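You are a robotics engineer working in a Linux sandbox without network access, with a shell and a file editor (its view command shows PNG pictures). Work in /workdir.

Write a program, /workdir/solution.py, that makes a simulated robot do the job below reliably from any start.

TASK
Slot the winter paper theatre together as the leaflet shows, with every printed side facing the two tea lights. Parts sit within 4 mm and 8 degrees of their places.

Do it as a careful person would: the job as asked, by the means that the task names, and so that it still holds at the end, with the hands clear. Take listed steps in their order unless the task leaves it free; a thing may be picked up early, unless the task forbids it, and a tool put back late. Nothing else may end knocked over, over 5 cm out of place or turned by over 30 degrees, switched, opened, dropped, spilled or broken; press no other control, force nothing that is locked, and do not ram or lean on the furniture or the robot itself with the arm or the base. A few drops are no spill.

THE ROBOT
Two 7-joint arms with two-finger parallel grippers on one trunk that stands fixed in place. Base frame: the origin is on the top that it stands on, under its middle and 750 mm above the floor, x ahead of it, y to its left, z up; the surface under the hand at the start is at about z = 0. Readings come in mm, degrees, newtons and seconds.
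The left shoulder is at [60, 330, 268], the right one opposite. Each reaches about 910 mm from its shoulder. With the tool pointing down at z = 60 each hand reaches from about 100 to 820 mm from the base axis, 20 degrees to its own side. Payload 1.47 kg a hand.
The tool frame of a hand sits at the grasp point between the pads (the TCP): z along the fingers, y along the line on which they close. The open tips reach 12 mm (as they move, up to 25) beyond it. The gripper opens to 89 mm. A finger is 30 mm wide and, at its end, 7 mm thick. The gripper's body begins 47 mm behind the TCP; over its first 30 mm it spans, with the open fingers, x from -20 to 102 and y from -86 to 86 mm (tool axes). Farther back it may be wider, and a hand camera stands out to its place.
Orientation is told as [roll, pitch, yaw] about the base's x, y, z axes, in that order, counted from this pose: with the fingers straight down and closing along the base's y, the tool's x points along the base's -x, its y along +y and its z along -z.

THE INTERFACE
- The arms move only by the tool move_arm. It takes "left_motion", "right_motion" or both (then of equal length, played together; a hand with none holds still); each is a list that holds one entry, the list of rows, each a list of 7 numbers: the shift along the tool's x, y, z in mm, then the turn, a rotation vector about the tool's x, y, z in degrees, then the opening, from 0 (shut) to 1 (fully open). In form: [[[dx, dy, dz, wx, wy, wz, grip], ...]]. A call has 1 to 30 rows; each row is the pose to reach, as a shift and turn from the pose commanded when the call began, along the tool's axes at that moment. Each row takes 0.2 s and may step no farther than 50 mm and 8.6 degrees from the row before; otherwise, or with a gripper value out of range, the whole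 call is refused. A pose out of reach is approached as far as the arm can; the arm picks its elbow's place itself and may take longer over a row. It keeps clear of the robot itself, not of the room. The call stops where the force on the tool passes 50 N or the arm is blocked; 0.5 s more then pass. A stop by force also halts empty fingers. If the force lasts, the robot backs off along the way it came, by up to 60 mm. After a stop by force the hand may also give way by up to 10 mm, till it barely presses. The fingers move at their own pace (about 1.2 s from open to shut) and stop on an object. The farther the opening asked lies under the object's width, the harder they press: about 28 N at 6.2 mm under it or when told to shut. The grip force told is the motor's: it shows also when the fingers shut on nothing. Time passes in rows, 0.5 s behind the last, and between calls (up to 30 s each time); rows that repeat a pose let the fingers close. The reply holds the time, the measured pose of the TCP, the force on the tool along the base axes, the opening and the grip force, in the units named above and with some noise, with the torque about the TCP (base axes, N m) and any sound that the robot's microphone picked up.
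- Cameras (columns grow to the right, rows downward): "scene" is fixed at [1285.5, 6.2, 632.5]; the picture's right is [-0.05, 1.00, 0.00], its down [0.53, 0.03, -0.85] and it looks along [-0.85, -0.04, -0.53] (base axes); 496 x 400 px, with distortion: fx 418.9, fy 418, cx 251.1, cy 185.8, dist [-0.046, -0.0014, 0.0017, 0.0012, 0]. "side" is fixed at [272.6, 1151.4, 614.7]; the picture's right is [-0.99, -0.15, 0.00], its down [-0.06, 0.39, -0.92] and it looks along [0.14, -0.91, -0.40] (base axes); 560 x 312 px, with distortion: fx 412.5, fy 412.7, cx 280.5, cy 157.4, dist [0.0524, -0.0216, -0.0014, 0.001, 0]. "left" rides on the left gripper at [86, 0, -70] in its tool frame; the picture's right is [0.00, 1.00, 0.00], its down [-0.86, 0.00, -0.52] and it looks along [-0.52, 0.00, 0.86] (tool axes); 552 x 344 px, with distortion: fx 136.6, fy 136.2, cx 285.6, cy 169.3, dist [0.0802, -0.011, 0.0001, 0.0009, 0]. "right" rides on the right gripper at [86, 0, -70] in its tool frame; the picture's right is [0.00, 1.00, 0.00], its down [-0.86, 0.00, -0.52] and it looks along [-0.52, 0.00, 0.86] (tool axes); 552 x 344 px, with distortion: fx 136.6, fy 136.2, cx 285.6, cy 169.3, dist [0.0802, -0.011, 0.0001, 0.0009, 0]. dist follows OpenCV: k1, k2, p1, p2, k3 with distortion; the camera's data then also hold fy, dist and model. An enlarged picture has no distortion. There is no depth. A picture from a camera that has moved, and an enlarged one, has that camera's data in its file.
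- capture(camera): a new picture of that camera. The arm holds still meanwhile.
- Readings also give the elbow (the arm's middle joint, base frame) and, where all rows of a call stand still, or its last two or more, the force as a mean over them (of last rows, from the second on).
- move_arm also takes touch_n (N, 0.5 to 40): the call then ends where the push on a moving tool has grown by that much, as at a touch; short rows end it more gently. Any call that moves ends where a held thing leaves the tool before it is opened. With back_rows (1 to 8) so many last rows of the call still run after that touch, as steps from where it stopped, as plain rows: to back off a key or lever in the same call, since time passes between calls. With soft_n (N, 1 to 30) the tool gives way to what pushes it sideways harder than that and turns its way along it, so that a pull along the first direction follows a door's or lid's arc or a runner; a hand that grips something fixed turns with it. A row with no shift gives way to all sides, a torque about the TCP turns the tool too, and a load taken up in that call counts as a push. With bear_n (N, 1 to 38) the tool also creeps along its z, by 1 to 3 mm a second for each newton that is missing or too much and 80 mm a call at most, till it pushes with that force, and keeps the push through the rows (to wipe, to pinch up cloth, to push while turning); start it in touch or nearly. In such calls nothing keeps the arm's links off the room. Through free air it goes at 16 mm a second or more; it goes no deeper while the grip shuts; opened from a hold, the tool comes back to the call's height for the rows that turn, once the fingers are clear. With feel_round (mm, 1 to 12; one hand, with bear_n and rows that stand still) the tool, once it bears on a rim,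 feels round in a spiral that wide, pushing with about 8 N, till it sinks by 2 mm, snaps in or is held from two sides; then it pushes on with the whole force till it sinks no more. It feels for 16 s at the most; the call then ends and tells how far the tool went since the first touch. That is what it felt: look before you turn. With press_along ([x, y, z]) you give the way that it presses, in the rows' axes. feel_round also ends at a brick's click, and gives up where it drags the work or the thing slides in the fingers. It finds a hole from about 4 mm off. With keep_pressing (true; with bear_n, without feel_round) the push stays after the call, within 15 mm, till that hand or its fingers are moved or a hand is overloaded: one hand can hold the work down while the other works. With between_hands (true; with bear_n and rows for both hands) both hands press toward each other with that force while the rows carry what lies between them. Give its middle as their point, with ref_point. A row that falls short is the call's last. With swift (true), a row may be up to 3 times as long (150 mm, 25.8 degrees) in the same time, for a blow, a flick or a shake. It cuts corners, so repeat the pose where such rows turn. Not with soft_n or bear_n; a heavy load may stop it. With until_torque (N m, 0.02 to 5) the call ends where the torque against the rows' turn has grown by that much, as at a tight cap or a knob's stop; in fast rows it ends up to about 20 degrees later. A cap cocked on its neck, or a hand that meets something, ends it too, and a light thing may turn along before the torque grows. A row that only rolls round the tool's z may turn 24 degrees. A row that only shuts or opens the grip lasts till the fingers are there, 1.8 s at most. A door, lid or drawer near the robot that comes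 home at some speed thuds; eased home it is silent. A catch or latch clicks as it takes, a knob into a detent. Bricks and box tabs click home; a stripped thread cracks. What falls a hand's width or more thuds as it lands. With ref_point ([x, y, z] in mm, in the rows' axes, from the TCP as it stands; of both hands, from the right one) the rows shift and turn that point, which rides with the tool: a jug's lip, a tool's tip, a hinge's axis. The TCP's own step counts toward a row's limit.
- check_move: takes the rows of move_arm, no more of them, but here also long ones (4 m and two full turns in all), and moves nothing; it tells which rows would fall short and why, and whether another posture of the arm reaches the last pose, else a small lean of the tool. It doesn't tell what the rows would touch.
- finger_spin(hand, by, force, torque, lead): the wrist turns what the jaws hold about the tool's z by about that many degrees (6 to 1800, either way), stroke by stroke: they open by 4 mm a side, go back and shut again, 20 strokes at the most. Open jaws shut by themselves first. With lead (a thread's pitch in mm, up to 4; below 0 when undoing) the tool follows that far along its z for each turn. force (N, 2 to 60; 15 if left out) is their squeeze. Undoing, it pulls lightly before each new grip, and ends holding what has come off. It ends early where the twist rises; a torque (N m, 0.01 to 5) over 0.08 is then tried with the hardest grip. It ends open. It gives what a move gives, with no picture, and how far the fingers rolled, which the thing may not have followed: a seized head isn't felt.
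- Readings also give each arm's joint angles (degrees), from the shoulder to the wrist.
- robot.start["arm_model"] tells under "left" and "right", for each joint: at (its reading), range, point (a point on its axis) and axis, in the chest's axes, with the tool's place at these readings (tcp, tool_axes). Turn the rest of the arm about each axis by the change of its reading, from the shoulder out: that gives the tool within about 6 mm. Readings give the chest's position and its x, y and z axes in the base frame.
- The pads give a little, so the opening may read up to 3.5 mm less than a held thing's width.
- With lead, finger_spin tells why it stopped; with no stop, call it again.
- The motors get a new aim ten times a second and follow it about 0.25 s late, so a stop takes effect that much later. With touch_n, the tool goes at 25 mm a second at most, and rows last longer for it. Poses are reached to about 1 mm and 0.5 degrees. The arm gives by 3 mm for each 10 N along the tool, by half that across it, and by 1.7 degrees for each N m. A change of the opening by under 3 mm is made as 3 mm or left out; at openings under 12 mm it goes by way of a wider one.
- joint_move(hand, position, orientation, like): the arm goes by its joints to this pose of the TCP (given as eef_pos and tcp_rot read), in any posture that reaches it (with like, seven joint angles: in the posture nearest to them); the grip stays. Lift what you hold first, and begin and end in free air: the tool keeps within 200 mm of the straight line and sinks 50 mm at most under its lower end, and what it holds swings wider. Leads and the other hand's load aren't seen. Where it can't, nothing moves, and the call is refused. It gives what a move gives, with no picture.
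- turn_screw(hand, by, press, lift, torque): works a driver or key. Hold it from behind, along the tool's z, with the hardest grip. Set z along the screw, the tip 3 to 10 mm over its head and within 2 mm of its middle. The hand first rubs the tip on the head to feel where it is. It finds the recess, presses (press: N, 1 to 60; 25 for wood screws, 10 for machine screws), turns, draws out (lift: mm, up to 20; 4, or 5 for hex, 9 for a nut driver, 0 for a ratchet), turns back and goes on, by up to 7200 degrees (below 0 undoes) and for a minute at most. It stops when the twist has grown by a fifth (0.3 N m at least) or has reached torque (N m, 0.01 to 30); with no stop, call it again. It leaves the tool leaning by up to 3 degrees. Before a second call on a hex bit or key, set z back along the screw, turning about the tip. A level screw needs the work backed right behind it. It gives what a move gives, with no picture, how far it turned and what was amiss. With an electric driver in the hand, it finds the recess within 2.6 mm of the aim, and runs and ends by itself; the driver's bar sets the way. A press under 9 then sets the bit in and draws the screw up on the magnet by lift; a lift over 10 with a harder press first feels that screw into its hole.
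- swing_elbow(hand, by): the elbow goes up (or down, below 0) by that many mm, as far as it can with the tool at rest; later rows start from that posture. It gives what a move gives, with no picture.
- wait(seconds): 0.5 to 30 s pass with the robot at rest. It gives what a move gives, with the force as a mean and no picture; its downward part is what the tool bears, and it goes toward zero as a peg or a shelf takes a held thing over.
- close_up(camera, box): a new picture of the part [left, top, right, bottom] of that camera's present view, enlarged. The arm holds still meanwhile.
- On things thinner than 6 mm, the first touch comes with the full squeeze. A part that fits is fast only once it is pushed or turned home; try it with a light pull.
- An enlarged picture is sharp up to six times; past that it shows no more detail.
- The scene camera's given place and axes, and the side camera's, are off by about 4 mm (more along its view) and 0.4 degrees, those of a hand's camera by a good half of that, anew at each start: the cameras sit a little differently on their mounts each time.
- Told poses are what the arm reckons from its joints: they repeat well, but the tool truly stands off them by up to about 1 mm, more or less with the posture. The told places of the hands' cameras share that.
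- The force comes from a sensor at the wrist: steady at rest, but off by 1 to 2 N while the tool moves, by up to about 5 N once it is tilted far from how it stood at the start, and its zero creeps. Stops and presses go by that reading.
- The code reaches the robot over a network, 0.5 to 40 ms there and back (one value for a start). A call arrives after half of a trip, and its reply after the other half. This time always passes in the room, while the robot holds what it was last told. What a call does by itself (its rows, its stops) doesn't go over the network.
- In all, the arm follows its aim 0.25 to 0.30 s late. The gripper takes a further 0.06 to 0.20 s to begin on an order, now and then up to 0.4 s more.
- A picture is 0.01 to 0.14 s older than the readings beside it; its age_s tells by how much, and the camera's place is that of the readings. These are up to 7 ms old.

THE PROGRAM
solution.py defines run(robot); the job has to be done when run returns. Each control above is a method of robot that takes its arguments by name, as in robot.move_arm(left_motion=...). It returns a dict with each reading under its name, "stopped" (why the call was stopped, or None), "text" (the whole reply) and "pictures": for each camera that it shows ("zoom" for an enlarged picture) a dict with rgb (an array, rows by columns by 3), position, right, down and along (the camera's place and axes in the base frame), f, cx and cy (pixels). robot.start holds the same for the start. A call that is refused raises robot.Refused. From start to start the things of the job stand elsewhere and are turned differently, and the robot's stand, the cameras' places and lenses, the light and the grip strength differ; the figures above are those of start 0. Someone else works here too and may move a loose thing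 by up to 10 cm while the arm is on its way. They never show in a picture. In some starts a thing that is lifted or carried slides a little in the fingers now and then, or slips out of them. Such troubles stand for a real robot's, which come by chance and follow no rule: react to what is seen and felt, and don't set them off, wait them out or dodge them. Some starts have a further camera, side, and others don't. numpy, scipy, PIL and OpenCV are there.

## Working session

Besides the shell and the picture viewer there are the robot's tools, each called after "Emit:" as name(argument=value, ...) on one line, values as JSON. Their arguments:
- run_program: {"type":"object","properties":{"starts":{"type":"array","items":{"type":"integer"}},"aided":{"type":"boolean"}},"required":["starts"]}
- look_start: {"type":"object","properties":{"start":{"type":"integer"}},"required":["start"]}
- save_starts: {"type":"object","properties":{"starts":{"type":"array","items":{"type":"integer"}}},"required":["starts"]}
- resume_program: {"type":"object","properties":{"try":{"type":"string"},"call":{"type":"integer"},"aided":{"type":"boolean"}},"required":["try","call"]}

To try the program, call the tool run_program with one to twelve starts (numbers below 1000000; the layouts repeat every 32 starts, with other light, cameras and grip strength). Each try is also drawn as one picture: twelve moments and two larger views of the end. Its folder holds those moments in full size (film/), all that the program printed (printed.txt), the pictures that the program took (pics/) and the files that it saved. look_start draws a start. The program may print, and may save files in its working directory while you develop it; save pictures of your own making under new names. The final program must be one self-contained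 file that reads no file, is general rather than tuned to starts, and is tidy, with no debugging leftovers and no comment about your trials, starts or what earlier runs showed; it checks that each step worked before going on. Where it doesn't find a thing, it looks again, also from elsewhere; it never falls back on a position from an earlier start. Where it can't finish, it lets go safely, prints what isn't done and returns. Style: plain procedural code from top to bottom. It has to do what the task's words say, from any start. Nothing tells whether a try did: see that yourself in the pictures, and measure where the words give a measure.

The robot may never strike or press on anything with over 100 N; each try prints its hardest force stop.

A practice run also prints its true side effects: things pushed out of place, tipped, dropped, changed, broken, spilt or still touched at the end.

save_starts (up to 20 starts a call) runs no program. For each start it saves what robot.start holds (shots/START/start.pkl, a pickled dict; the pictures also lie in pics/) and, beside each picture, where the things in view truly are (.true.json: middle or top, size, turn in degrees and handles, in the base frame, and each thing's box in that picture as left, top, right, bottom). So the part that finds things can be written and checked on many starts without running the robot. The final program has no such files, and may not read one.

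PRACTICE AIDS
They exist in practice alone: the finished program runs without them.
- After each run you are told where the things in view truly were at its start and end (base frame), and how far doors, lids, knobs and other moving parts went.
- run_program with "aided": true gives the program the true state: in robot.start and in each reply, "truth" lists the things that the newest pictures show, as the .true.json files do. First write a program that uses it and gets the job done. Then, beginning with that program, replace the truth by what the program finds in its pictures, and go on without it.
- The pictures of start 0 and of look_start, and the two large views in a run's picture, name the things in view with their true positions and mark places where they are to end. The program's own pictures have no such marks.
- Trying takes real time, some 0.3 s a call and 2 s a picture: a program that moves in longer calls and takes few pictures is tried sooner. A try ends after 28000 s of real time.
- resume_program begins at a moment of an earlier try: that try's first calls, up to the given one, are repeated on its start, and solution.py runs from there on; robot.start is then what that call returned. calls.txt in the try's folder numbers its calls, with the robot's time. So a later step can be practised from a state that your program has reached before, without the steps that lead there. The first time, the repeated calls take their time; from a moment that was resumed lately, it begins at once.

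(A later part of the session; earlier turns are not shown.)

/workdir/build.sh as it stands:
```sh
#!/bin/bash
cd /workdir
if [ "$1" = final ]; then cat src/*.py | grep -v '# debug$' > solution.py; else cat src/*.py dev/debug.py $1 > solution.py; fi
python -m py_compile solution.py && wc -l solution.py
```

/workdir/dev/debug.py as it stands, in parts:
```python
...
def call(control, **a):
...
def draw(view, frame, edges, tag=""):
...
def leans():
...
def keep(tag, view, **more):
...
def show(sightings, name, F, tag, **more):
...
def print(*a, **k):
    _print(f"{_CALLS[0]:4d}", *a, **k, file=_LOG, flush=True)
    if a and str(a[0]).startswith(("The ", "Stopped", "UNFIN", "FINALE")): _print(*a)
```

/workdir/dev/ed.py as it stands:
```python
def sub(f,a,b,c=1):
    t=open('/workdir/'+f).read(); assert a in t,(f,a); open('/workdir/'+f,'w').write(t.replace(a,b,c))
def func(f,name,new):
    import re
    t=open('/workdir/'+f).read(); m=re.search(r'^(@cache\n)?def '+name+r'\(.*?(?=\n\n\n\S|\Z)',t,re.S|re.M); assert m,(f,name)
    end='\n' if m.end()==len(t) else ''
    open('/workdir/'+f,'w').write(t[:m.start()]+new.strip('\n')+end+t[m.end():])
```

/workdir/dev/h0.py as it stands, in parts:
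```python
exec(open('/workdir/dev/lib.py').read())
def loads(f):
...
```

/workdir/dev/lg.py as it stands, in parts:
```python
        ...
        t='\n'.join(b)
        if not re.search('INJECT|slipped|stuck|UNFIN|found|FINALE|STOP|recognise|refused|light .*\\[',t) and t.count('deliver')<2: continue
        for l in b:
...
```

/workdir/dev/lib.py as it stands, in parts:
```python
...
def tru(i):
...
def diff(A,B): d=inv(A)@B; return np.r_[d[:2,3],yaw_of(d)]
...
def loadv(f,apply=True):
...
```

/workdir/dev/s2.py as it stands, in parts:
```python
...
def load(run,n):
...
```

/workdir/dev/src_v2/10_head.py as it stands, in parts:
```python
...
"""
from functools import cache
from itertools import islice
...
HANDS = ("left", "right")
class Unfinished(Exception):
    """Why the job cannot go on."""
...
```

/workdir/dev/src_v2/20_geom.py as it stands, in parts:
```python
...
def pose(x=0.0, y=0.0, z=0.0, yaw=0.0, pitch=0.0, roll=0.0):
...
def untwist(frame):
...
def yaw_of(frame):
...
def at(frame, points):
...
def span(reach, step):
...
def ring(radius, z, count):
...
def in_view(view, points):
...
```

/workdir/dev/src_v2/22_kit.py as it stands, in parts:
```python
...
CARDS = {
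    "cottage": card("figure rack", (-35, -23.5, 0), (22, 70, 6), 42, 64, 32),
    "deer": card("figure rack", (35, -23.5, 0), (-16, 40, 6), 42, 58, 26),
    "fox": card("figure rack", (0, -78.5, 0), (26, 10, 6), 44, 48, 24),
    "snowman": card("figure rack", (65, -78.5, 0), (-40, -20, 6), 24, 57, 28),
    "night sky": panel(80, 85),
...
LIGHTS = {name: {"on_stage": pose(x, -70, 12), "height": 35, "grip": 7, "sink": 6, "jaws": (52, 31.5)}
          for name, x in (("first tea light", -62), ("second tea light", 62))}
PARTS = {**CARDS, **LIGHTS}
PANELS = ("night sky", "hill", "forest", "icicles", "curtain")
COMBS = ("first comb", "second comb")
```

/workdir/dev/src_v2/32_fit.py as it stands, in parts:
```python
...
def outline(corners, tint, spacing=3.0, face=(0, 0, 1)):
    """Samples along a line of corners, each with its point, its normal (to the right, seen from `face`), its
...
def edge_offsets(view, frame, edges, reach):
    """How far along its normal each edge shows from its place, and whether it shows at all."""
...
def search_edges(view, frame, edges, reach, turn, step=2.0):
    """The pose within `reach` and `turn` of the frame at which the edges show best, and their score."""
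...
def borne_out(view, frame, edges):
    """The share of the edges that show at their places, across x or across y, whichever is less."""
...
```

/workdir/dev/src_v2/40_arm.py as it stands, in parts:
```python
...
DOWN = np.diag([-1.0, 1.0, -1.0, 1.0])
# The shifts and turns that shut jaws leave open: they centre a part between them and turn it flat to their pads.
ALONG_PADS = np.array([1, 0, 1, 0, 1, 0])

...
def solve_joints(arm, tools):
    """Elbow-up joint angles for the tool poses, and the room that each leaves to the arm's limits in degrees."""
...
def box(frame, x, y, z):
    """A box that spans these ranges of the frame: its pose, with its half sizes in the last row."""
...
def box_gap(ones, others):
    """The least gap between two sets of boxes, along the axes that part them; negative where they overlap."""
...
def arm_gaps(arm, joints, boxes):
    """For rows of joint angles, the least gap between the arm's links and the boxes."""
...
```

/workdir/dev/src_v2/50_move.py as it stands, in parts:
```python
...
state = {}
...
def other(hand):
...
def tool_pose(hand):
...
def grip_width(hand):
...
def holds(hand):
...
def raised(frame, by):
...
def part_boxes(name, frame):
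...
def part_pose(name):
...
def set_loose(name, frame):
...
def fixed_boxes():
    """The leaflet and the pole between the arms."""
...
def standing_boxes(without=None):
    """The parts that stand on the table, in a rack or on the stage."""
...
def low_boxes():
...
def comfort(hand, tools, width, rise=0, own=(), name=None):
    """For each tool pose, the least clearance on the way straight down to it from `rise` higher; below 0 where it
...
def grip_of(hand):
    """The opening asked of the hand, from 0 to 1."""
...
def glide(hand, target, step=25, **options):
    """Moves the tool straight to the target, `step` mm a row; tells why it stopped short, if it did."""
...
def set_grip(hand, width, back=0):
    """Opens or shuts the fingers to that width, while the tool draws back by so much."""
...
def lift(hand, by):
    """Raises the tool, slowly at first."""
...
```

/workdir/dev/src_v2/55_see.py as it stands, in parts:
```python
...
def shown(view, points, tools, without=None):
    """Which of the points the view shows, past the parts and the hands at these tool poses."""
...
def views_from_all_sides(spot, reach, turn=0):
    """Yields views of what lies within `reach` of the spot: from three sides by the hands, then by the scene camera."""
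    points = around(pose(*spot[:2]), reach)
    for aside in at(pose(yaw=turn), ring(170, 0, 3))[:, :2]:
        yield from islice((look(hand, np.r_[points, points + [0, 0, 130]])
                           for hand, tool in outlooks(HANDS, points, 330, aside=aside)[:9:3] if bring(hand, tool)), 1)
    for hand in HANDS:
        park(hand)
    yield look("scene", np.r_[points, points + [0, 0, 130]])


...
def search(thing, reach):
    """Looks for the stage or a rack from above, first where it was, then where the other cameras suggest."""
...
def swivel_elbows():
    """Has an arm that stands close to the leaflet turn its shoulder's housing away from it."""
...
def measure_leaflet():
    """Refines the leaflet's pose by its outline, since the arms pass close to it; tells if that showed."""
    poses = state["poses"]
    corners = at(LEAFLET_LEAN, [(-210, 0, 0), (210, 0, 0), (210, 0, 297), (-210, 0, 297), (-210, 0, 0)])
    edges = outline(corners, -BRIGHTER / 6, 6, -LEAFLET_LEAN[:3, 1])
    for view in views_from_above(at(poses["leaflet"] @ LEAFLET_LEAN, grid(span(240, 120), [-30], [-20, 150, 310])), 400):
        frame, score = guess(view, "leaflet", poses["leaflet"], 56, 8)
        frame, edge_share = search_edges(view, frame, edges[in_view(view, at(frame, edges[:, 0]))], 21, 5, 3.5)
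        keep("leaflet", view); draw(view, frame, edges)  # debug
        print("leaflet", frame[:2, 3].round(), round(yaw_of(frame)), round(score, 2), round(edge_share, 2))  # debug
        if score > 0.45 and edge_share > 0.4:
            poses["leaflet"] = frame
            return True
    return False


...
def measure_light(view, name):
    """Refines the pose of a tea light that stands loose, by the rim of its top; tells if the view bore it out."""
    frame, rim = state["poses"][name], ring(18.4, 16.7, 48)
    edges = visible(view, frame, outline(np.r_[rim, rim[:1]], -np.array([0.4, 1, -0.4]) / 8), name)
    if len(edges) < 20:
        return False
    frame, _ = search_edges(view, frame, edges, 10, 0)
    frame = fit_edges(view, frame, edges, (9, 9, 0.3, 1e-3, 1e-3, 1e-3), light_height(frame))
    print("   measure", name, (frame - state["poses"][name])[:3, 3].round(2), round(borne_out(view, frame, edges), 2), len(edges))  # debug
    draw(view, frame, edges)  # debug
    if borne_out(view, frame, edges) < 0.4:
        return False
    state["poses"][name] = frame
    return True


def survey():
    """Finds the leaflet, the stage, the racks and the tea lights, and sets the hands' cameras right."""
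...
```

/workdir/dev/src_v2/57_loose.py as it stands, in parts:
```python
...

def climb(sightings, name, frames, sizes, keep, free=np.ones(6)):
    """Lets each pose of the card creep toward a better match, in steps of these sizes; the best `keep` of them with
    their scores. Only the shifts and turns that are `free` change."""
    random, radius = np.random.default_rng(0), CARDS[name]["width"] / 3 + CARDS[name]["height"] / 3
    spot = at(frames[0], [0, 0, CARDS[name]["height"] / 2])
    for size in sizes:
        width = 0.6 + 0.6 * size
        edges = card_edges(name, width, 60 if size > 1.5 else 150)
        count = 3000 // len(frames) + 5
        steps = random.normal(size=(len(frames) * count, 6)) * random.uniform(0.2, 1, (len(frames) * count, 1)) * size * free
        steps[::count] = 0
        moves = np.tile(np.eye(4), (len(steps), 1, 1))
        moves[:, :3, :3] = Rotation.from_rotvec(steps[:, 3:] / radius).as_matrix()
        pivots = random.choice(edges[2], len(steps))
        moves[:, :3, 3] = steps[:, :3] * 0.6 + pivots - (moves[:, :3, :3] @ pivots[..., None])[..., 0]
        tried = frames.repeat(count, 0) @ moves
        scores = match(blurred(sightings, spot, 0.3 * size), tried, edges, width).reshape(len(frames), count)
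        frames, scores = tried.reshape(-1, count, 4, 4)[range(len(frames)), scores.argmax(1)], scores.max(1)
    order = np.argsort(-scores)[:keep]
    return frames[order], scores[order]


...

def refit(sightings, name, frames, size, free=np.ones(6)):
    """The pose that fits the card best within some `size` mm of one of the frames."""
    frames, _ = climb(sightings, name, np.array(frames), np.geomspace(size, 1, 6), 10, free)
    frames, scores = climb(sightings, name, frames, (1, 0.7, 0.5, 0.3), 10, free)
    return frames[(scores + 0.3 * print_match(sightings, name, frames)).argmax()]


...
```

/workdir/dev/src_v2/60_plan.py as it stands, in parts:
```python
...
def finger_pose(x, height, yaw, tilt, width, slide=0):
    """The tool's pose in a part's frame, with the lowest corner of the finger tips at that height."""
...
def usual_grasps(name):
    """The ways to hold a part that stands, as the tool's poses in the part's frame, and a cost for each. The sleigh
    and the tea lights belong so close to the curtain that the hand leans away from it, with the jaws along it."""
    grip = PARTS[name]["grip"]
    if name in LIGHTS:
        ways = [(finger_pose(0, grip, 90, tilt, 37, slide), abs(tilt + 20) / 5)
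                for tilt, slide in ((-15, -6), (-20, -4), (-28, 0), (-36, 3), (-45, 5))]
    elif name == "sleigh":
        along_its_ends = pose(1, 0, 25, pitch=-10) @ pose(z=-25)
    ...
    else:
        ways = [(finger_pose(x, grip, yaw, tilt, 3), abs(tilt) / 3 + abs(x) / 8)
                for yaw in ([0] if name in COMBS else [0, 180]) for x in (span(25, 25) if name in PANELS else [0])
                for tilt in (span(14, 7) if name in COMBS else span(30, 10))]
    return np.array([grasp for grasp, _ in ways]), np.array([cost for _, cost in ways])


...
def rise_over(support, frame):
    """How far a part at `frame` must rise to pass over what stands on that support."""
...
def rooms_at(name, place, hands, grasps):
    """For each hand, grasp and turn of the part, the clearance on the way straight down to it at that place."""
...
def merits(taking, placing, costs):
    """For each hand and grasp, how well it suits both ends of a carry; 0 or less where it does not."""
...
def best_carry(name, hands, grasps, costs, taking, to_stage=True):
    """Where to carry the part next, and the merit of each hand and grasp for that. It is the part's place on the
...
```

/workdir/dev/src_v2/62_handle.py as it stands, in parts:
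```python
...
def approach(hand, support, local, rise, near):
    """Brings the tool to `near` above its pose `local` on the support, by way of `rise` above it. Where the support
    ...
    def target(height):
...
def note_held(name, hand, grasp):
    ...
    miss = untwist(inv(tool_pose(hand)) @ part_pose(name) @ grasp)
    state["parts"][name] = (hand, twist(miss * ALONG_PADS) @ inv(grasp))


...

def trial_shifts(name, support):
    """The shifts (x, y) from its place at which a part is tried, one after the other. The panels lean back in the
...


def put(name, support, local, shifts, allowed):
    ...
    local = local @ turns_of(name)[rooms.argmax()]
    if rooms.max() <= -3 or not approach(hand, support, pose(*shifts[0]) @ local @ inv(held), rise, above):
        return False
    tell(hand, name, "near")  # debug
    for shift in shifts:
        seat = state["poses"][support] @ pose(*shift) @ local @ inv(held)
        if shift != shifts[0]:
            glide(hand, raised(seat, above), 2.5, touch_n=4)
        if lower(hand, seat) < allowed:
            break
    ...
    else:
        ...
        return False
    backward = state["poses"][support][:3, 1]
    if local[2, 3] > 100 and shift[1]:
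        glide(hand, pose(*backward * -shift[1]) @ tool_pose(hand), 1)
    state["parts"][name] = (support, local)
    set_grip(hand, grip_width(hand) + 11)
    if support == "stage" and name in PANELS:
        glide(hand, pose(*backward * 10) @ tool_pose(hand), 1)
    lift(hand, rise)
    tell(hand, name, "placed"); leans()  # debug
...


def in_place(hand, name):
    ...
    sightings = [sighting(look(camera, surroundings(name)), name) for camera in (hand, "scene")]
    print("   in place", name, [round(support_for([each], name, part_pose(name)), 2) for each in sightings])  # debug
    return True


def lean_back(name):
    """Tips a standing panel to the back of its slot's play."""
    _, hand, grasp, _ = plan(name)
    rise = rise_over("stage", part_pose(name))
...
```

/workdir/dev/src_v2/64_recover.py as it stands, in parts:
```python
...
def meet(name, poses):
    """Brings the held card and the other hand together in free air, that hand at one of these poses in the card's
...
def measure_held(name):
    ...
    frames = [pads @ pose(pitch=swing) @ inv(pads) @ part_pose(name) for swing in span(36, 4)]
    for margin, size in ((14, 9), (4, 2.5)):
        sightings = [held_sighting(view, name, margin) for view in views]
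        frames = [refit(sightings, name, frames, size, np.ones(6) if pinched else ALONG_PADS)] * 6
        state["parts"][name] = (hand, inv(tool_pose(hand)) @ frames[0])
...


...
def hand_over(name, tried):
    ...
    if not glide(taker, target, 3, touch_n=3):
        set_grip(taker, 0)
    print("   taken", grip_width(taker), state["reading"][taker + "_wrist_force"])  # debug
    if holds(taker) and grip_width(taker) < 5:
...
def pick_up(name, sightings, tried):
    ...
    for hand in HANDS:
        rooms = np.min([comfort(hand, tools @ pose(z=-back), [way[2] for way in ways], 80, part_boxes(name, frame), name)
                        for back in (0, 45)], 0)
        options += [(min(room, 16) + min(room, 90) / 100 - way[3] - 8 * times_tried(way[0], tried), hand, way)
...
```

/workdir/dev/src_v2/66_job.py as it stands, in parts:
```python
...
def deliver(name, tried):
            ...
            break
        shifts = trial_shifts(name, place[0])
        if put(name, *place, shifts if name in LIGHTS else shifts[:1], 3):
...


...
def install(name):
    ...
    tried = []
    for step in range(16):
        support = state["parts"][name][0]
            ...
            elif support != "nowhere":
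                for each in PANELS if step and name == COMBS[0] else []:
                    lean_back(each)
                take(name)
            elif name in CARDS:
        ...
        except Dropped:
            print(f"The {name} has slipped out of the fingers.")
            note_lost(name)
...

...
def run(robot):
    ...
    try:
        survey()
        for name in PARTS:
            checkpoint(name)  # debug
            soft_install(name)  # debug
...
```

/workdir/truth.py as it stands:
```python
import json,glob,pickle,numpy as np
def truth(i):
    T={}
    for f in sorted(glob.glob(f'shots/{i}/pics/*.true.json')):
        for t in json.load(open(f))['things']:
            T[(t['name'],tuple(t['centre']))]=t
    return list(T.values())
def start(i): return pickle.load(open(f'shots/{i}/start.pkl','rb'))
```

```bash
cd /workdir; python - <<'E'
import cv2,numpy as np,glob
ims=[cv2.imread(f'runs/026_start8/fit{n}.jpg') for n in (1620,1622,1651,1653,1644,1714)]
ims=[cv2.resize(i,(480,int(480*i.shape[0]/i.shape[1]))) for i in ims]
h=max(i.shape[0] for i in ims); ims=[np.pad(i,((0,h-i.shape[0]),(0,0),(0,0))) for i in ims]
cv2.imwrite('v/a.png',np.vstack([np.hstack(ims[:3]),np.hstack(ims[3:])]))
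E
grep -h -B4 -A9 "gripped" runs/026_start0/log.txt runs/025_start0/log.txt runs/024_start2/log.txt | grep -E "light|35\.[0-9]" | cut -c1-120 | sed -E 's/ +/ /g' | head -40
```

```text
1311 == first tea light call 1311 t 2425.9
1311 first tea light left merit 28 grasp [ -0. -12. 35. 16. -16. 89.]
1318 measure first tea light [-0.07 -0.54 1.16] 0.83 48
1320 measure first tea light [-0.09 0.08 0.01] 0.84 48
1323 gripped [-0.3 0.4 0.1 -0.3 0.2 0.1] 35.6 13.9
1326 [ lifted [-0.4 -1.1 -0.9] yaw 75 tilt 0 ] w 35.6 call 1326
1331 INJECT first tea light way
1332 The first tea light has slipped out of the fingers.
1336 light first tea light [435. -20. 3.] 0.74
1336 first tea light right merit -7 grasp [ -0. -12. 35. 35. -35. 85.]
1336 UNFINISHED no hand reaches both the first tea light and its place
1336 == second tea light call 1336 t 2462.7
1336 second tea light left merit 14 grasp [ -0. -12. 35. 16. -16. 89.]
1340 measure second tea light [-0.43 -2.29 1.16] 0.85 48
1342 measure second tea light [-0.39 0.12 0.03] 0.85 48
1345 gripped [-0.2 -0. 0.5 -0.2 -0.3 -0.4] 35.1 13.3
1348 [ lifted [ 0.3 -1.2 -0.9] yaw -170 tilt 0 ] w 35.1 call 1348
1348 deliver second tea light left figure rack [-35. -23.5] [[11.]]
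1355 [ near [ 0.4 -1.5 -1.4] yaw -171 tilt 0 ] w 35.1 call 1355
1362 measure second tea light [ 0.38 -0.43 0.02] 0.81 48
1362 second tea light right merit 28 grasp [ -0. -12. 35. 16. -16. 89.]
1377 gripped [-0.3 0.6 0.2 0. 0.2 0. ] 35.1 11.9
1380 [ lifted [-0.5 -1.9 -0.4] yaw -171 tilt 0 ] w 35.1 call 1380
1380 deliver second tea light right stage [ 62. -70.] [[21.]]
1389 [ near [ 0.2 -2.1 -0.6] yaw -171 tilt 0 ] w 35.1 call 1389
1396 measure second tea light [ 0.16 0.13 -0.55] 0.83 48grep: runs/024_start2/log.txt: No such file or directory
```

View /workdir/v/a.png

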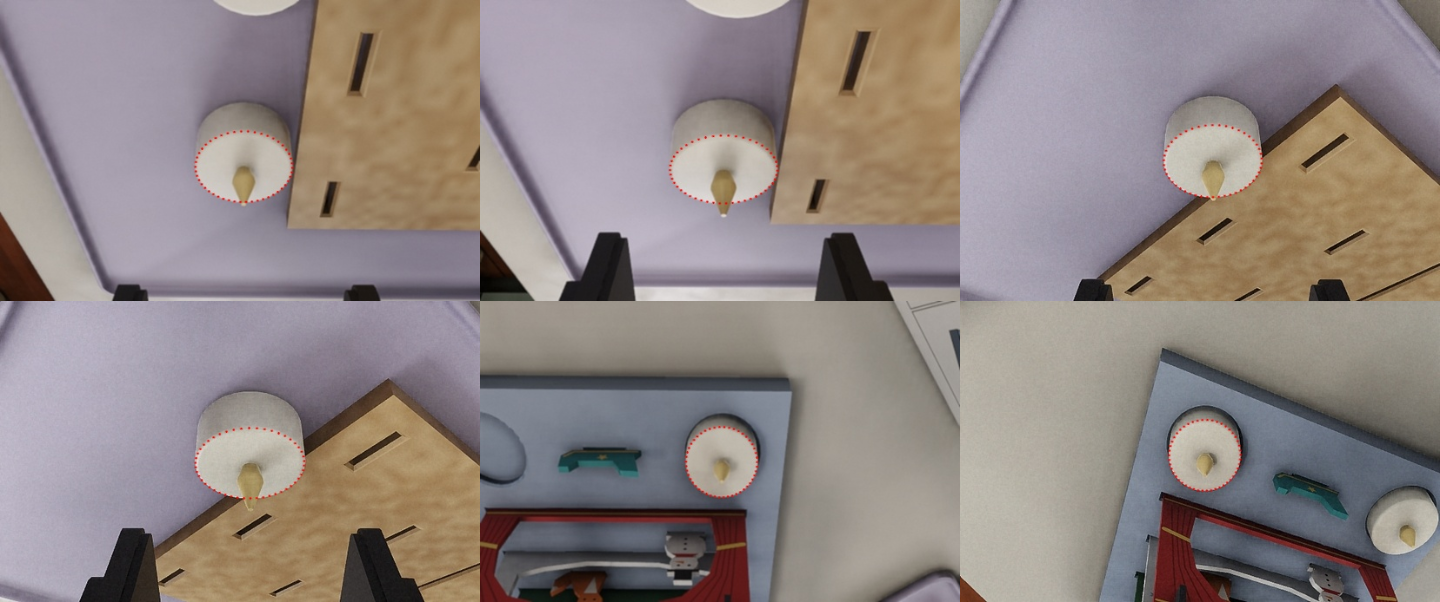

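```bash
cd /workdir; cat > dev/l1.py <<'E'
exec(open('/workdir/dev/lib.py').read())
for run in ['026_start0','026_start8','022_start3','022_start11','022_start14']:
    fs=sorted(glob.glob(f'runs/{run}/v*_m_figure_rack.pkl'))[2:22]; obs={}
    for f in fs:
        d,v=loadv(f)
        if v['pose'][0,3]>1000 or not d['truth']: continue
        for t in d['truth']:
            if 'light' not in t['name'] or t['tilt']>1 or abs(t['centre'][2]-23)>1.1: continue
            F=pose(*t['centre'][:2],5); rim=ring(18.2,17.5,48); E=outline(np.r_[rim,rim[:1]],-np.array([0.4,1,-0.4])/8)
            E=E[shown(v,at(F,E[:,0]),{h:tool_pose(h) for h in HANDS},None)|True]; E=E[in_view(v,at(F,E[:,0]))]
            if len(E)<40: continue
            G,s=search_edges(v,F,E,4,0,1.); o,seen=edge_offsets(v,G,E,1.2)
            if seen.mean()<.6: continue
            obs.setdefault(tuple(t['centre'][:2]),[]).append((v['pose'][:3,3],at(G,E[:,0]+o[:,None]*E[:,1])[seen]))
    for c,L in obs.items():
        if len(L)<3: continue
        def res(p): return np.concatenate([norm((e+(P-e)*((p[2]-e[2])/(P[:,2]-e[2]))[:,None])[:,:2]-p[:2],axis=1)-p[3] for e,P in L])
        r=least_squares(res,[*c,22,18],loss='cauchy',f_scale=.4); J=r.jac; sd=np.sqrt(np.diag(inv(J.T@J)))*.4*5
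        print(run,c,len(L),(r.x-[*c,5,0]).round(2),sd.round(2),np.median(abs(r.fun)).round(2))
E
python dev/l1.py
```

```text
026_start0 (360.0, 190.0) 7 [-0.63  0.19 18.16 18.3 ] [0.34 0.43 0.54 0.17] 0.22
026_start0 (257.0, 313.0) 10 [-0.65  0.84 17.96 18.43] [0.24 0.78 0.52 0.15] 0.21
026_start8 (605.0, 46.0) 12 [-0.92 -0.09 18.15 18.25] [0.23 0.18 0.28 0.12] 0.18
026_start8 (613.0, 114.0) 14 [-0.37 -0.07 17.88 18.26] [0.27 0.21 0.33 0.13] 0.26
026_start8 (605.0, 45.0) 6 [-0.58  0.74 17.6  18.34] [0.21 0.24 0.29 0.15] 0.12
026_start8 (613.0, 113.0) 6 [-0.39  0.49 17.93 18.28] [0.22 0.33 0.3  0.15] 0.12
```

```bash
cd /workdir; cat > /tmp/e.py <<'E'
import sys; sys.path.insert(0,'/workdir/dev')
from ed import *
sub('src/55_see.py','ring(18.4, 16.7, 48)','ring(18.3, 18, 48)')
sub('src/55_see.py','''    draw(view, frame, edges)  # debug
    if borne_out(view, frame, edges) < 0.4:''','''    draw(view, frame, edges); keep("l_" + name, view)  # debug
    if borne_out(view, frame, edges) < 0.4:''')
sub('src/10_head.py','from functools import cache','from contextlib import suppress\nfrom functools import cache')
# freedom as a matrix
sub('src/57_loose.py','keep, free=np.ones(6)):','keep, free=np.eye(6)):')
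sub('src/57_loose.py','Only the shifts and turns that are `free` change.','The matrix `free` keeps of each step what may change.')
sub('src/57_loose.py','* size * free','* size @ free')
sub('src/57_loose.py','size, free=np.ones(6)):','size, free=np.eye(6)):')
sub('src/40_arm.py','ALONG_PADS = np.array([1, 0, 1, 0, 1, 0])','ALONG_PADS = np.diag([1, 0, 1, 0, 1, 0])')
sub('src/62_handle.py','miss * ALONG_PADS','miss @ ALONG_PADS')
sub('src/64_recover.py','''    for margin, size in ((14, 9), (4, 2.5)):''','''    squared = np.r_[0, 0, 0, np.cross([0, 1, 0], before[1][1, :3])]
    free = np.eye(6) - np.outer(squared, squared) if pinched else ALONG_PADS
    for margin, size in ((14, 9), (4, 2.5)):''')
sub('src/64_recover.py','size, np.ones(6) if pinched else ALONG_PADS)','size, free)')
sub('src/64_recover.py','''        set_grip(taker, 0)
    print("   taken"''','''        with suppress(Dropped):
            set_grip(taker, 0)
    print("   taken"''')
sub('src/64_recover.py','''        rooms = np.min([comfort(hand, tools @ pose(z=-back), [way[2] for way in ways], 80, part_boxes(name, frame), name)
                        for back in (0, 45)], 0)''','''        rooms = np.min([comfort(hand, tools @ pose(z=-back), widths, rise, part_boxes(name, frame), name)
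                        for back, widths, rise in ((0, openings, 80), (45, openings, 80), (0, held_widths, 0))], 0)''')
sub('src/64_recover.py','''    for hand in HANDS:
        rooms = np.min([comfort(hand, tools @''','''    held_widths, openings = np.array([way[1:3] for way in ways]).T
    for hand in HANDS:
        rooms = np.min([comfort(hand, tools @''')
func('src/62_handle.py','lower','''
def bear(hand, target, force):
    """Bears down with that force while the tool moves level toward the target."""
    down = -tool_pose(hand)[2, :3]
    way = at(inv(tool_pose(hand)), np.r_[target[:2, 3], tool_pose(hand)[2, 3]])
    rows = [[*(way * min(i / max(norm(way), 1), 1)).tolist(), 0, 0, 0, grip_of(hand)] for i in range(1, 17)]
    call("move_arm", **{hand + "_motion": [rows]}, bear_n=force, press_along=down.tolist())


def lower(hand, seat, sways):
    """Lowers the held part to its seat; how far short of it it stays. Where it catches, the hand bears lightly on it
    and sways to and fro by these shifts, which tips the panels in the play of their slots till the notches meet."""
    def short():
        return (tool_pose(hand) - seat)[2, 3]

    if glide(hand, raised(seat, -1.5), 1, touch_n=3.5) and short() > 1.5:
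        bear(hand, tool_pose(hand), 4)
        print("   bore", round(short(), 1))  # debug
    if len(sways) and short() > 3:
        for sway in sways:
            bear(hand, pose(*sway) @ seat, 3)
            print("   swayed", round(short(), 1)); leans()  # debug
            if short() < 3:
                break
        bear(hand, seat, 3)
    print("   lowered", untwist(inv(seat) @ tool_pose(hand)).round(1), "short", round(short(), 1), state["reading"][hand + "_wrist_force"])  # debug
    return short()
''')
func('src/62_handle.py','trial_shifts','''
def trial_shifts(place):
    """The shifts (x, y) from its place at which a part is tried, one after the other."""
    if place[1][2, 3] > 100:
        return (0, 0), (2, 0), (-2, 0)
    return (0, 0), (0, 1.8), (0, -1.8), (2.5, 0), (-2.5, 0)
''')
sub('src/66_job.py','trial_shifts(name, place[0])','trial_shifts(place)')
sub('src/62_handle.py','pose(*shifts[0]) @ local @ inv(held), rise, above)','local @ inv(held), rise, above)')
sub('src/62_handle.py','''    for shift in shifts:
        seat''','''    sways = np.outer([5, -5, 5, -5, 5] * (local[2, 3] > 100), state["poses"][support][:3, 1])
    for shift in shifts:
        seat''')
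sub('src/62_handle.py','[5, -5, 5, -5, 5] * (local[2, 3] > 100)','[5, -5, 5, -5, 5] if local[2, 3] > 100 else []')
sub('src/62_handle.py','lower(hand, seat) <','lower(hand, seat, sways) <')
sub('src/62_handle.py','''    backward = state["poses"][support][:3, 1]
    if local[2, 3] > 100 and shift[1]:
        glide(hand, pose(*backward * -shift[1]) @ tool_pose(hand), 1)
''','')
sub('src/62_handle.py','''    if support == "stage" and name in PANELS:
        glide(hand, pose(*backward * 10) @ tool_pose(hand), 1)
''','')
t=open('/workdir/src/62_handle.py').read(); open('/workdir/src/62_handle.py','w').write(t[:t.index('\n\ndef lean_back')])
sub('src/66_job.py','''                for each in PANELS if step and name == COMBS[0] else []:
                    lean_back(each)
''','')
sub('src/66_job.py','for step in range(16)','for _ in range(16)')
sub('src/66_job.py','print(f"The {name} has slipped out of the fingers.")','print(f"Slipped out of the fingers: the {name}.")')
sub('src/62_handle.py','''for each in sightings])  # debug''','''for each in sightings]); show(sightings, name, part_pose(name), "place")  # debug''')
sub('dev/debug.py','("The ", "Stopped"','("The ", "Slipped", "Stopped"')
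sub('dev/lg.py','slipped|','lipped|swayed|')
E
python /tmp/e.py; tail -c 300 src/62_handle.py; ./build.sh
cat > dev/t4.py <<'E'
exec(open('dev/lib.py').read())
LF=pickle.load(open('dev/LF.pkl','rb'))
def setup(i):
    s=start(i); T=tru(i)
    state.update(reading=s,openings=dict.fromkeys(HANDS,20),poses={'nowhere':pose(z=-999),**{k:T[k] for k in('stage','figure rack','panel rack')}},parts={n:(c['rack'],c['in_rack']) for n,c in CARDS.items()},arms={h:{"chest":np.array(s["chest position"],float),'swivel':0,**{k:np.array(v,float) for k,v in s["arm_model"][h].items()}} for h in HANDS})
    state['poses']['leaflet']=LF[i]; swivel_elbows()
    for n,l in zip(LIGHTS,T['lights']): set_loose(n,pose(*l[:2],5*(l[2]>3)))
def table():
    out=[]
    for n in PARTS:
        grasps,costs=usual_grasps(n); taking=rooms_at(n,state['parts'][n],HANDS,grasps); pl,T=best_carry(n,HANDS,grasps,costs,taking); h=HANDS[T.max(1).argmax()]
        out.append(f"{h[0] if pl[0]=='stage' else h[0].upper()}{T.max():2.0f}")
        state['parts'][n]=('stage',PARTS[n]['on_stage'])
    return ' '.join(out)
if __name__=='__main__':
  for i in map(int,sys.argv[1:]) if sys.argv[1:] else range(20):
    setup(i); S=state['poses']['stage']; print(f'{i:2}',table(),[a['swivel'] for a in state['arms'].values()],'stage in leaflet',diff(LF[i],S).round(),flush=True)
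E
time python dev/t4.py
```

```text
(name))[:2, 3]) < 3
    sightings = [sighting(look(camera, surroundings(name)), name) for camera in (hand, "scene")]
    print("   in place", name, [round(support_for([each], name, part_pose(name)), 2) for each in sightings]); show(sightings, name, part_pose(name), "place")  # debug
    return True
1974 solution.py
 0 l28 l22 l20 l22 r22 r16 r21 r11 r18 r28 r27 l28 l25 l27 l28 L14 [0, 35] stage in leaflet [ -22. -238. -111.]
 1 l29 l28 l29 l29 r28 r29 r29 r29 r29 r29 r28 l28 l28 l28 l28 L14 [35, 35] stage in leaflet [  17. -251. -103.]
 2 l28 l25 l25 l22 r25 r17 r25 r10 r22 r28 r28 l27 l25 r28 l27 l21 [0, 35] stage in leaflet [   7. -161.   84.]
 3 l29 l29 l29 l29 r29 r29 r29 r29 r29 r29 r29 l28 l28 L 4 L 9 l 9 [35, 35] stage in leaflet [ -16. -172.  176.]
 4 r29 r28 r28 r28 r29 r28 r29 r28 r29 r29 r29 r28 r28 l29 l28 r28 [0, 35] stage in leaflet [   5. -239.   88.]
 5 r29 r28 r29 r28 r29 r29 r29 r28 r29 r28 r29 r28 r28 r28 r28 l20 [0, 35] stage in leaflet [  -3. -205.  136.]
 6 r28 l28 L14 l29 r28 r28 r28 r28 r28 r28 r28 l22 l28 l28 l28 l28 [0, 35] stage in leaflet [  32. -241. -160.]
 7 l29 l29 l29 l29 r29 r29 r29 r29 r29 r29 r29 l28 l28 l 7 l19 l11 [35, 35] stage in leaflet [ -61. -190.  168.]
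 8 r29 l29 r29 l29 r29 r29 r29 r28 r29 r29 r29 r28 r28 l16 l19 r28 [0, 35] stage in leaflet [   1. -192. -135.]
 9 l29 r28 r29 r28 r29 r29 r29 r28 r29 r29 r29 r28 r28 r27 r25 r-5 [0, 35] stage in leaflet [ -17. -243.  -23.]
10 l29 l29 l29 l28 l28 r25 r25 r28 r29 l29 r29 l28 l28 l-8 L 1 l 6 [35, 0] stage in leaflet [  18. -155. -179.]
11 l29 l29 l29 l29 r28 r28 r28 r25 r28 r28 r28 l28 l28 l29 l28 r22 [0, 35] stage in leaflet [  59. -173.  -95.]
12 r28 r28 l29 l29 r29 r28 r29 r28 r28 r28 r28 r28 r28 l28 l28 l23 [0, 35] stage in leaflet [  11. -146.   94.]
13 l29 l29 r28 l22 r28 r28 r28 r27 r28 r28 r28 r28 r28 r24 r27 r24 [0, 35] stage in leaflet [ -32. -193.  -78.]
14 r28 r28 r28 r27 r29 r29 r29 r28 r29 r29 r29 r28 r28 r28 r28 r28 [0, 35] stage in leaflet [ -92. -153.  101.]
15 r25 r10 l 9 l14 r19 r 9 r17 r 3 r14 r25 r22 l28 r22 l20 l18 l11 [0, 35] stage in leaflet [  -5. -187. -175.]
16 l29 r28 l29 r25 r28 r28 r28 r28 r28 r28 r28 r28 r28 r22 r24 L10 [0, 35] stage in leaflet [ -33. -215.   -2.]
17 r29 r28 r29 l29 r29 r29 r29 r29 r29 r29 r29 r28 r28 l-5 r-6 r28 [0, 35] stage in leaflet [ -79. -142. -148.]
18 l29 l29 l29 l29 r29 r29 r29 r29 r29 r29 r29 l28 l28 l28 l28 l28 [35, 0] stage in leaflet [ -74. -195.   67.]
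19 r29 r28 r29 r28 r29 r28 r29 r28 r29 r29 r29 r28 r28 r28 r28 l28 [0, 35] stage in leaflet [ -59. -218.   88.]
real	4m13.635s
user	4m10.102s
sys	0m0.166s
```

```bash
cd /workdir; cat > src/65_stage.py <<'E'


# ---------------------------------------------------------------- making room round the stage

def ease_of(names, stage):
    """How well a hand could set each of these parts on a stage at that pose, once the earlier parts stand on it."""
    known, eases = (state["poses"]["stage"], dict(state["parts"])), []
    state["poses"]["stage"] = stage
    for name, part in PARTS.items():
        if name in names:
            grasps, costs = usual_grasps(name)
            placing = rooms_at(name, ("stage", part["on_stage"]), HANDS, grasps)
            eases.append(merits(placing, placing, costs).max())
        state["parts"][name] = ("stage", part["on_stage"])
    state["poses"]["stage"], state["parts"] = known
    return np.array(eases)


def better_places():
    """Places close by for the stage, the best first, if some part is hard to set on it where it stands."""
    stage = state["poses"]["stage"]
    eases = ease_of(PARTS, stage)
    print("   ease", eases.round())  # debug
    if eases.min() > 12:
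        return []
    tight = [name for name, ease in zip(PARTS, eases) if ease < 25]
    walls = fixed_boxes() + standing_boxes() + low_boxes()[2:]
    options = []
    for way in np.r_[ring(36, 0, 8), [[0, 0, 0]]]:
        for turn in span(22, 11):
            gaps = [box_gap([box(stage @ pose(*way * share, turn * share), (-95, 95), (-100, 100), (0, 18))], walls)
                    for share in (0, 0.5, 1)]
            if min(gaps[1:]) >= min(gaps[0], 8):
                place = stage @ pose(*way, turn)
                options.append((min(ease_of(tight, place).min(), 20) - norm(way) / 20 - abs(turn) / 10, place))
    print("   places", [(round(e), *untwist(inv(stage) @ p)[[0, 1, 5]].round()) for e, p in sorted(options, key=lambda option: -option[0])[:4]], len(options))  # debug
    return [place for ease, place in sorted(options, key=lambda option: -option[0]) if ease > eases.min() + 2]


def shift_stage():
    """Slides the empty stage to a better place, if it needs one, by the wall between a well and its edge."""
    grasps = np.array([pose(x, y, 0, yaw + flip) @ finger_pose(0, 13.5, 0, 0, 26) for flip in (0, 180)
                       for x, y, yaw in ((-81, -70, 90), (81, -70, 90), (-62, -87.5, 0), (62, -87.5, 0))])
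    for place in better_places():
        rooms = np.array([np.minimum(*(comfort(hand, raised(frame @ grasps, 6), 33, 80)
                                       for frame in (state["poses"]["stage"], place))) for hand in HANDS])
        if rooms.max() > 5:
            break
    else:
        return
    hand, grasp = HANDS[rooms.max(1).argmax()], grasps[rooms.max(0).argmax()]
    print("   shift stage", hand, untwist(grasp @ DOWN).round(), rooms.max().round(), untwist(inv(state["poses"]["stage"]) @ place).round())  # debug
    set_grip(hand, 33)
    if approach(hand, "stage", grasp, 90, 14):
        if not glide(hand, state["poses"]["stage"] @ grasp, 1, touch_n=3):
            set_grip(hand, 0)
            print("   gripped", grip_width(hand))  # debug
            if holds(hand):
                glide(hand, place @ grasp, 1.5, touch_n=12)
                state["poses"]["stage"] = pose(*(tool_pose(hand) @ inv(grasp))[:2, 3], 0, yaw_of(tool_pose(hand) @ inv(grasp)))
            set_grip(hand, 30)
        lift(hand, 90)
        if not search("stage", 48):
            raise Unfinished("the stage cannot be found")
E
cat > dev/t7.py <<'E'
exec(open('dev/t4.py').read().replace("__name__=='__main__'","0"))
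class Stop(Exception): pass
def set_grip(*a): raise Stop
for i in map(int,sys.argv[1:]):
    setup(i); t=time.time(); print(i,state['poses']['stage'][:2,3].round(),round(yaw_of(state['poses']['stage'])))
    try: shift_stage()
    except Stop: pass
    print('   t',round(time.time()-t),flush=True)
E
(python dev/t7.py 3 7 9 10 0 > /tmp/a.txt &  python dev/t7.py 15 16 17 2 > /tmp/b.txt; wait); cat /tmp/a.txt /tmp/b.txt | sed -E 's/np\.float[0-9]+//g'
```

```text
3 [495.   4.] -96
   ease [29. 29. 29. 29. 29. 29. 29. 29. 29. 29. 29. 29. 29. 10. 18.  9.]
   places [(18, (25.0), (25.0), (-0.0)), (18, (0.0), (36.0), (-0.0)), (18, (-25.0), (25.0), (-0.0)), (17, (25.0), (25.0), (11.0))] 38
   shift stage right [-62. -88.  38.   0.   0. 180.] 48.0 [25. 25.  0.  0.  0. -0.]
   t 61
7 [518. -61.] -107
   ease [29. 29. 29. 29. 29. 29. 29. 29. 29. 29. 29. 29. 29. 27. 28. 11.]
   places [(18, (-0.0), (36.0), (0.0)), (18, (-25.0), (25.0), (0.0)), (18, (-0.0), (0.0), (11.0)), (17, (-0.0), (36.0), (-11.0))] 42
   shift stage right [-81. -70.  38.  -0.  -0. -90.] 67.0 [-0. 36.  0.  0.  0.  0.]
   t 33
9 [ 581. -207.] 69
   ease [29. 29. 29. 29. 29. 29. 29. 29. 29. 29. 29. 29. 29. 27. 28. -5.]
   places [(18, (-25.0), (25.0), (0.0)), (17, (0.0), (36.0), (-11.0)), (17, (-25.0), (25.0), (-11.0)), (17, (0.0), (36.0), (0.0))] 39
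   shift stage right [-81. -70.  38.   0.   0.  90.] 55.0 [-25.  25.   0.   0.   0.   0.]
   t 19
10 [490. 167.] -93
   ease [29. 29. 29. 29. 29. 29. 29. 29. 29. 29. 29. 29. 29. -6.  2.  6.]
   places [(17, (-0.0), (36.0), (-0.0)), (14, (25.0), (25.0), (-0.0)), (11, (-25.0), (25.0), (-0.0)), (11, (-0.0), (36.0), (-11.0))] 34
   shift stage right [ 81. -70.  38.  -0.  -0. -90.] 63.0 [-0. 36.  0.  0.  0. -0.]
   t 51
0 [468. -37.] 24
   ease [29. 29. 29. 29. 29. 29. 29. 29. 29. 29. 29. 29. 29. 28. 28. 28.]
   t 4
15 [420. -61.] -40
   ease [29. 29. 29. 29. 29. 29. 29. 29. 29. 29. 29. 29. 29. 20. 18. 28.]
   t 4
16 [ 528. -208.] 91
   ease [29. 28. 29. 28. 29. 28. 28. 28. 28. 28. 29. 29. 28. 24. 24. 20.]
   t 4
17 [ 511. -236.] -56
   ease [29. 29. 29. 29. 29. 29. 29. 29. 29. 29. 29. 29. 29. -5. -6. 28.]
   places [(15, (25.0), (25.0), (22.0)), (9, (0.0), (36.0), (22.0)), (3, (25.0), (25.0), (-22.0)), (3, (36.0), (0.0), (22.0))] 24
   shift stage right [ 81. -70.  38.   0.   0.  90.] 46.0 [25. 25.  0.  0.  0. 22.]
   t 19
2 [413. -89.] -144
   ease [29. 29. 29. 29. 29. 29. 29. 29. 29. 29. 29. 29. 29. 28. 28. 28.]
   t 5
```

```bash
cd /workdir; cat > dev/t8.py <<'E'
exec(open('dev/t4.py').read().replace("__name__=='__main__'","0"))
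for i in (15,0,2):
  setup(i); print(i,'rack',state['poses']['panel rack'][:2,3].round(),round(yaw_of(state['poses']['panel rack'])),'leaflet',LF[i][:2,3].round(),round(yaw_of(LF[i])), 'fig',state['poses']['figure rack'][:2,3].round())
  for sw in (35,50,65):
    state['arms']['right']['swivel']=sw
    for n in ('icicles','hill'):
        grasps,costs=usual_grasps(n); F=part_pose(n); arm=state['arms']['right']
        r=rooms_at(n,state['parts'][n],['right'],grasps)[0,:,0]; k=r.argmax()
        J,room=solve_joints(arm,[F@grasps[k],raised(F@grasps[k],rise_over('panel rack',F))])
        print('  ',sw,n,r.max().round(),untwist(grasps[k]@DOWN).round(),'joint room',room.round(),'gap',arm_gaps(arm,J,fixed_boxes()).round(),J[0].round())
E
python dev/t8.py
```

```text
15 rack [ 735. -288.] 131 leaflet [ 284. -190.] 135 fig [216. 124.]
   35 icicles 6.0 [ 37.  -0. 121.  47.  -0. 174.] joint room [39. 27.] gap [6. 9.] [  38.   53.  -35.   70.   -0.   49. -112.]
   35 hill 17.0 [ 37.  -0. 121.  47.  -0. 174.] joint room [33. 45.] gap [17. 24.] [  40.   45.  -35.   85.   -5.   43. -111.]
   50 icicles 0.0 [ 37.  -0. 121.  47.  -0. 174.] joint room [41. 27.] gap [ 0. 10.] [  46.   60.  -50.   70.   18.   51. -121.]
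   50 hill 11.0 [ 37.  -0. 121.  47.  -0. 174.] joint room [34. 45.] gap [11. 24.] [  50.   52.  -50.   84.   14.   44. -122.]
   65 icicles -14.0 [ 37.  -0. 121.  47.  -0. 174.] joint room [41. 26.] gap [-14.   2.] [  52.   68.  -65.   69.   36.   55. -129.]
   65 hill -4.0 [ 37.  -0. 121.  47.  -0. 174.] joint room [39. 44.] gap [-4. 14.] [  58.   63.  -65.   83.   35.   49. -133.]
0 rack [ 705. -286.] 138 leaflet [ 284. -190.] 135 fig [216. 124.]
   35 icicles 23.0 [ 37.  -0. 121.  47.  -0. 174.] joint room [29. 47.] gap [23. 31.] [  44.   43.  -35.   89.   -5.   39. -115.]
   35 hill 30.0 [ 37.  -0. 121.  47.  -0. 174.] joint room [24. 42.] gap [30. 39.] [  44.   36.  -35.   99.  -10.   34. -113.]
   50 icicles 14.0 [ 37.  -0. 121.  47.  -0. 174.] joint room [30. 46.] gap [14. 27.] [  54.   50.  -50.   89.   15.   40. -127.]
   50 hill 23.0 [ 37.  -0. 121.  47.  -0. 174.] joint room [24. 41.] gap [23. 36.] [  56.   43.  -50.   99.   10.   34. -126.]
   65 icicles -1.0 [ 37.  -0. 121.  47.  -0. 174.] joint room [35. 40.] gap [-1. 19.] [  62.   61.  -65.   87.   37.   45. -139.]
   65 hill 8.0 [ 37.  -0. 121.  47.  -0. 174.] joint room [29. 41.] gap [ 8. 29.] [  66.   56.  -65.   98.   36.   39. -142.]
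2 rack [ 705. -255.] 138 leaflet [ 298. -202.] 132 fig [211. 114.]
   35 icicles 24.0 [ 37.   0. 121.   0.  30.   0.] joint room [32. 45.] gap [24. 34.] [ 46.  45. -35.  85.  -4.  42.  67.]
   35 hill 32.0 [ 37.   0. 121.   0.  30.   0.] joint room [26. 45.] gap [32. 42.] [ 46.  38. -35.  96.  -9.  36.  69.]
   50 icicles 15.0 [ 37.   0. 121.   0.  30.   0.] joint room [33. 46.] gap [15. 29.] [ 56.  52. -50.  85.  15.  43.  56.]
   50 hill 25.0 [ 37.   0. 121.   0.  30.   0.] joint room [26. 44.] gap [25. 38.] [ 58.  45. -50.  96.  10.  36.  56.]
   65 icicles 0.0 [ 37.   0. 121.   0.  30.   0.] joint room [38. 45.] gap [ 0. 20.] [ 63.  63. -65.  83.  36.  48.  45.]
   65 hill 11.0 [ 37.   0. 121.   0.  30.   0.] joint room [32. 45.] gap [11. 31.] [ 67.  57. -65.  95.  35.  42.  42.]
```

```bash
cd /workdir; cat > /tmp/e.py <<'E'
import sys; sys.path.insert(0,'/workdir/dev')
from ed import *
sub('src/60_plan.py','''(span(25, 25) if name in PANELS else [0])
                for tilt in (span(14, 7) if name in COMBS else span(30, 10))]''','''(span(50, 25) if name in PANELS else [0])
                for tilt in (span(14, 7) if name in COMBS else span(40 if x else 30, 10)) if x * tilt >= 0]''')
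sub('src/66_job.py','''        survey()
''','''        survey()
        shift_stage()
''')
E
python /tmp/e.py; python dev/t4.py 15 0; ./build.sh
```

```text
15 r25 r10 l 9 l14 r19 r 9 r17 r 5 r14 r25 r22 l28 r22 l20 l18 l11 [0, 35] stage in leaflet [  -5. -187. -175.]
 0 l28 l22 l20 l22 r22 r14 r21 r11 r18 r28 r27 l28 l25 l27 l28 L14 [0, 35] stage in leaflet [ -22. -238. -111.]
2039 solution.py
```

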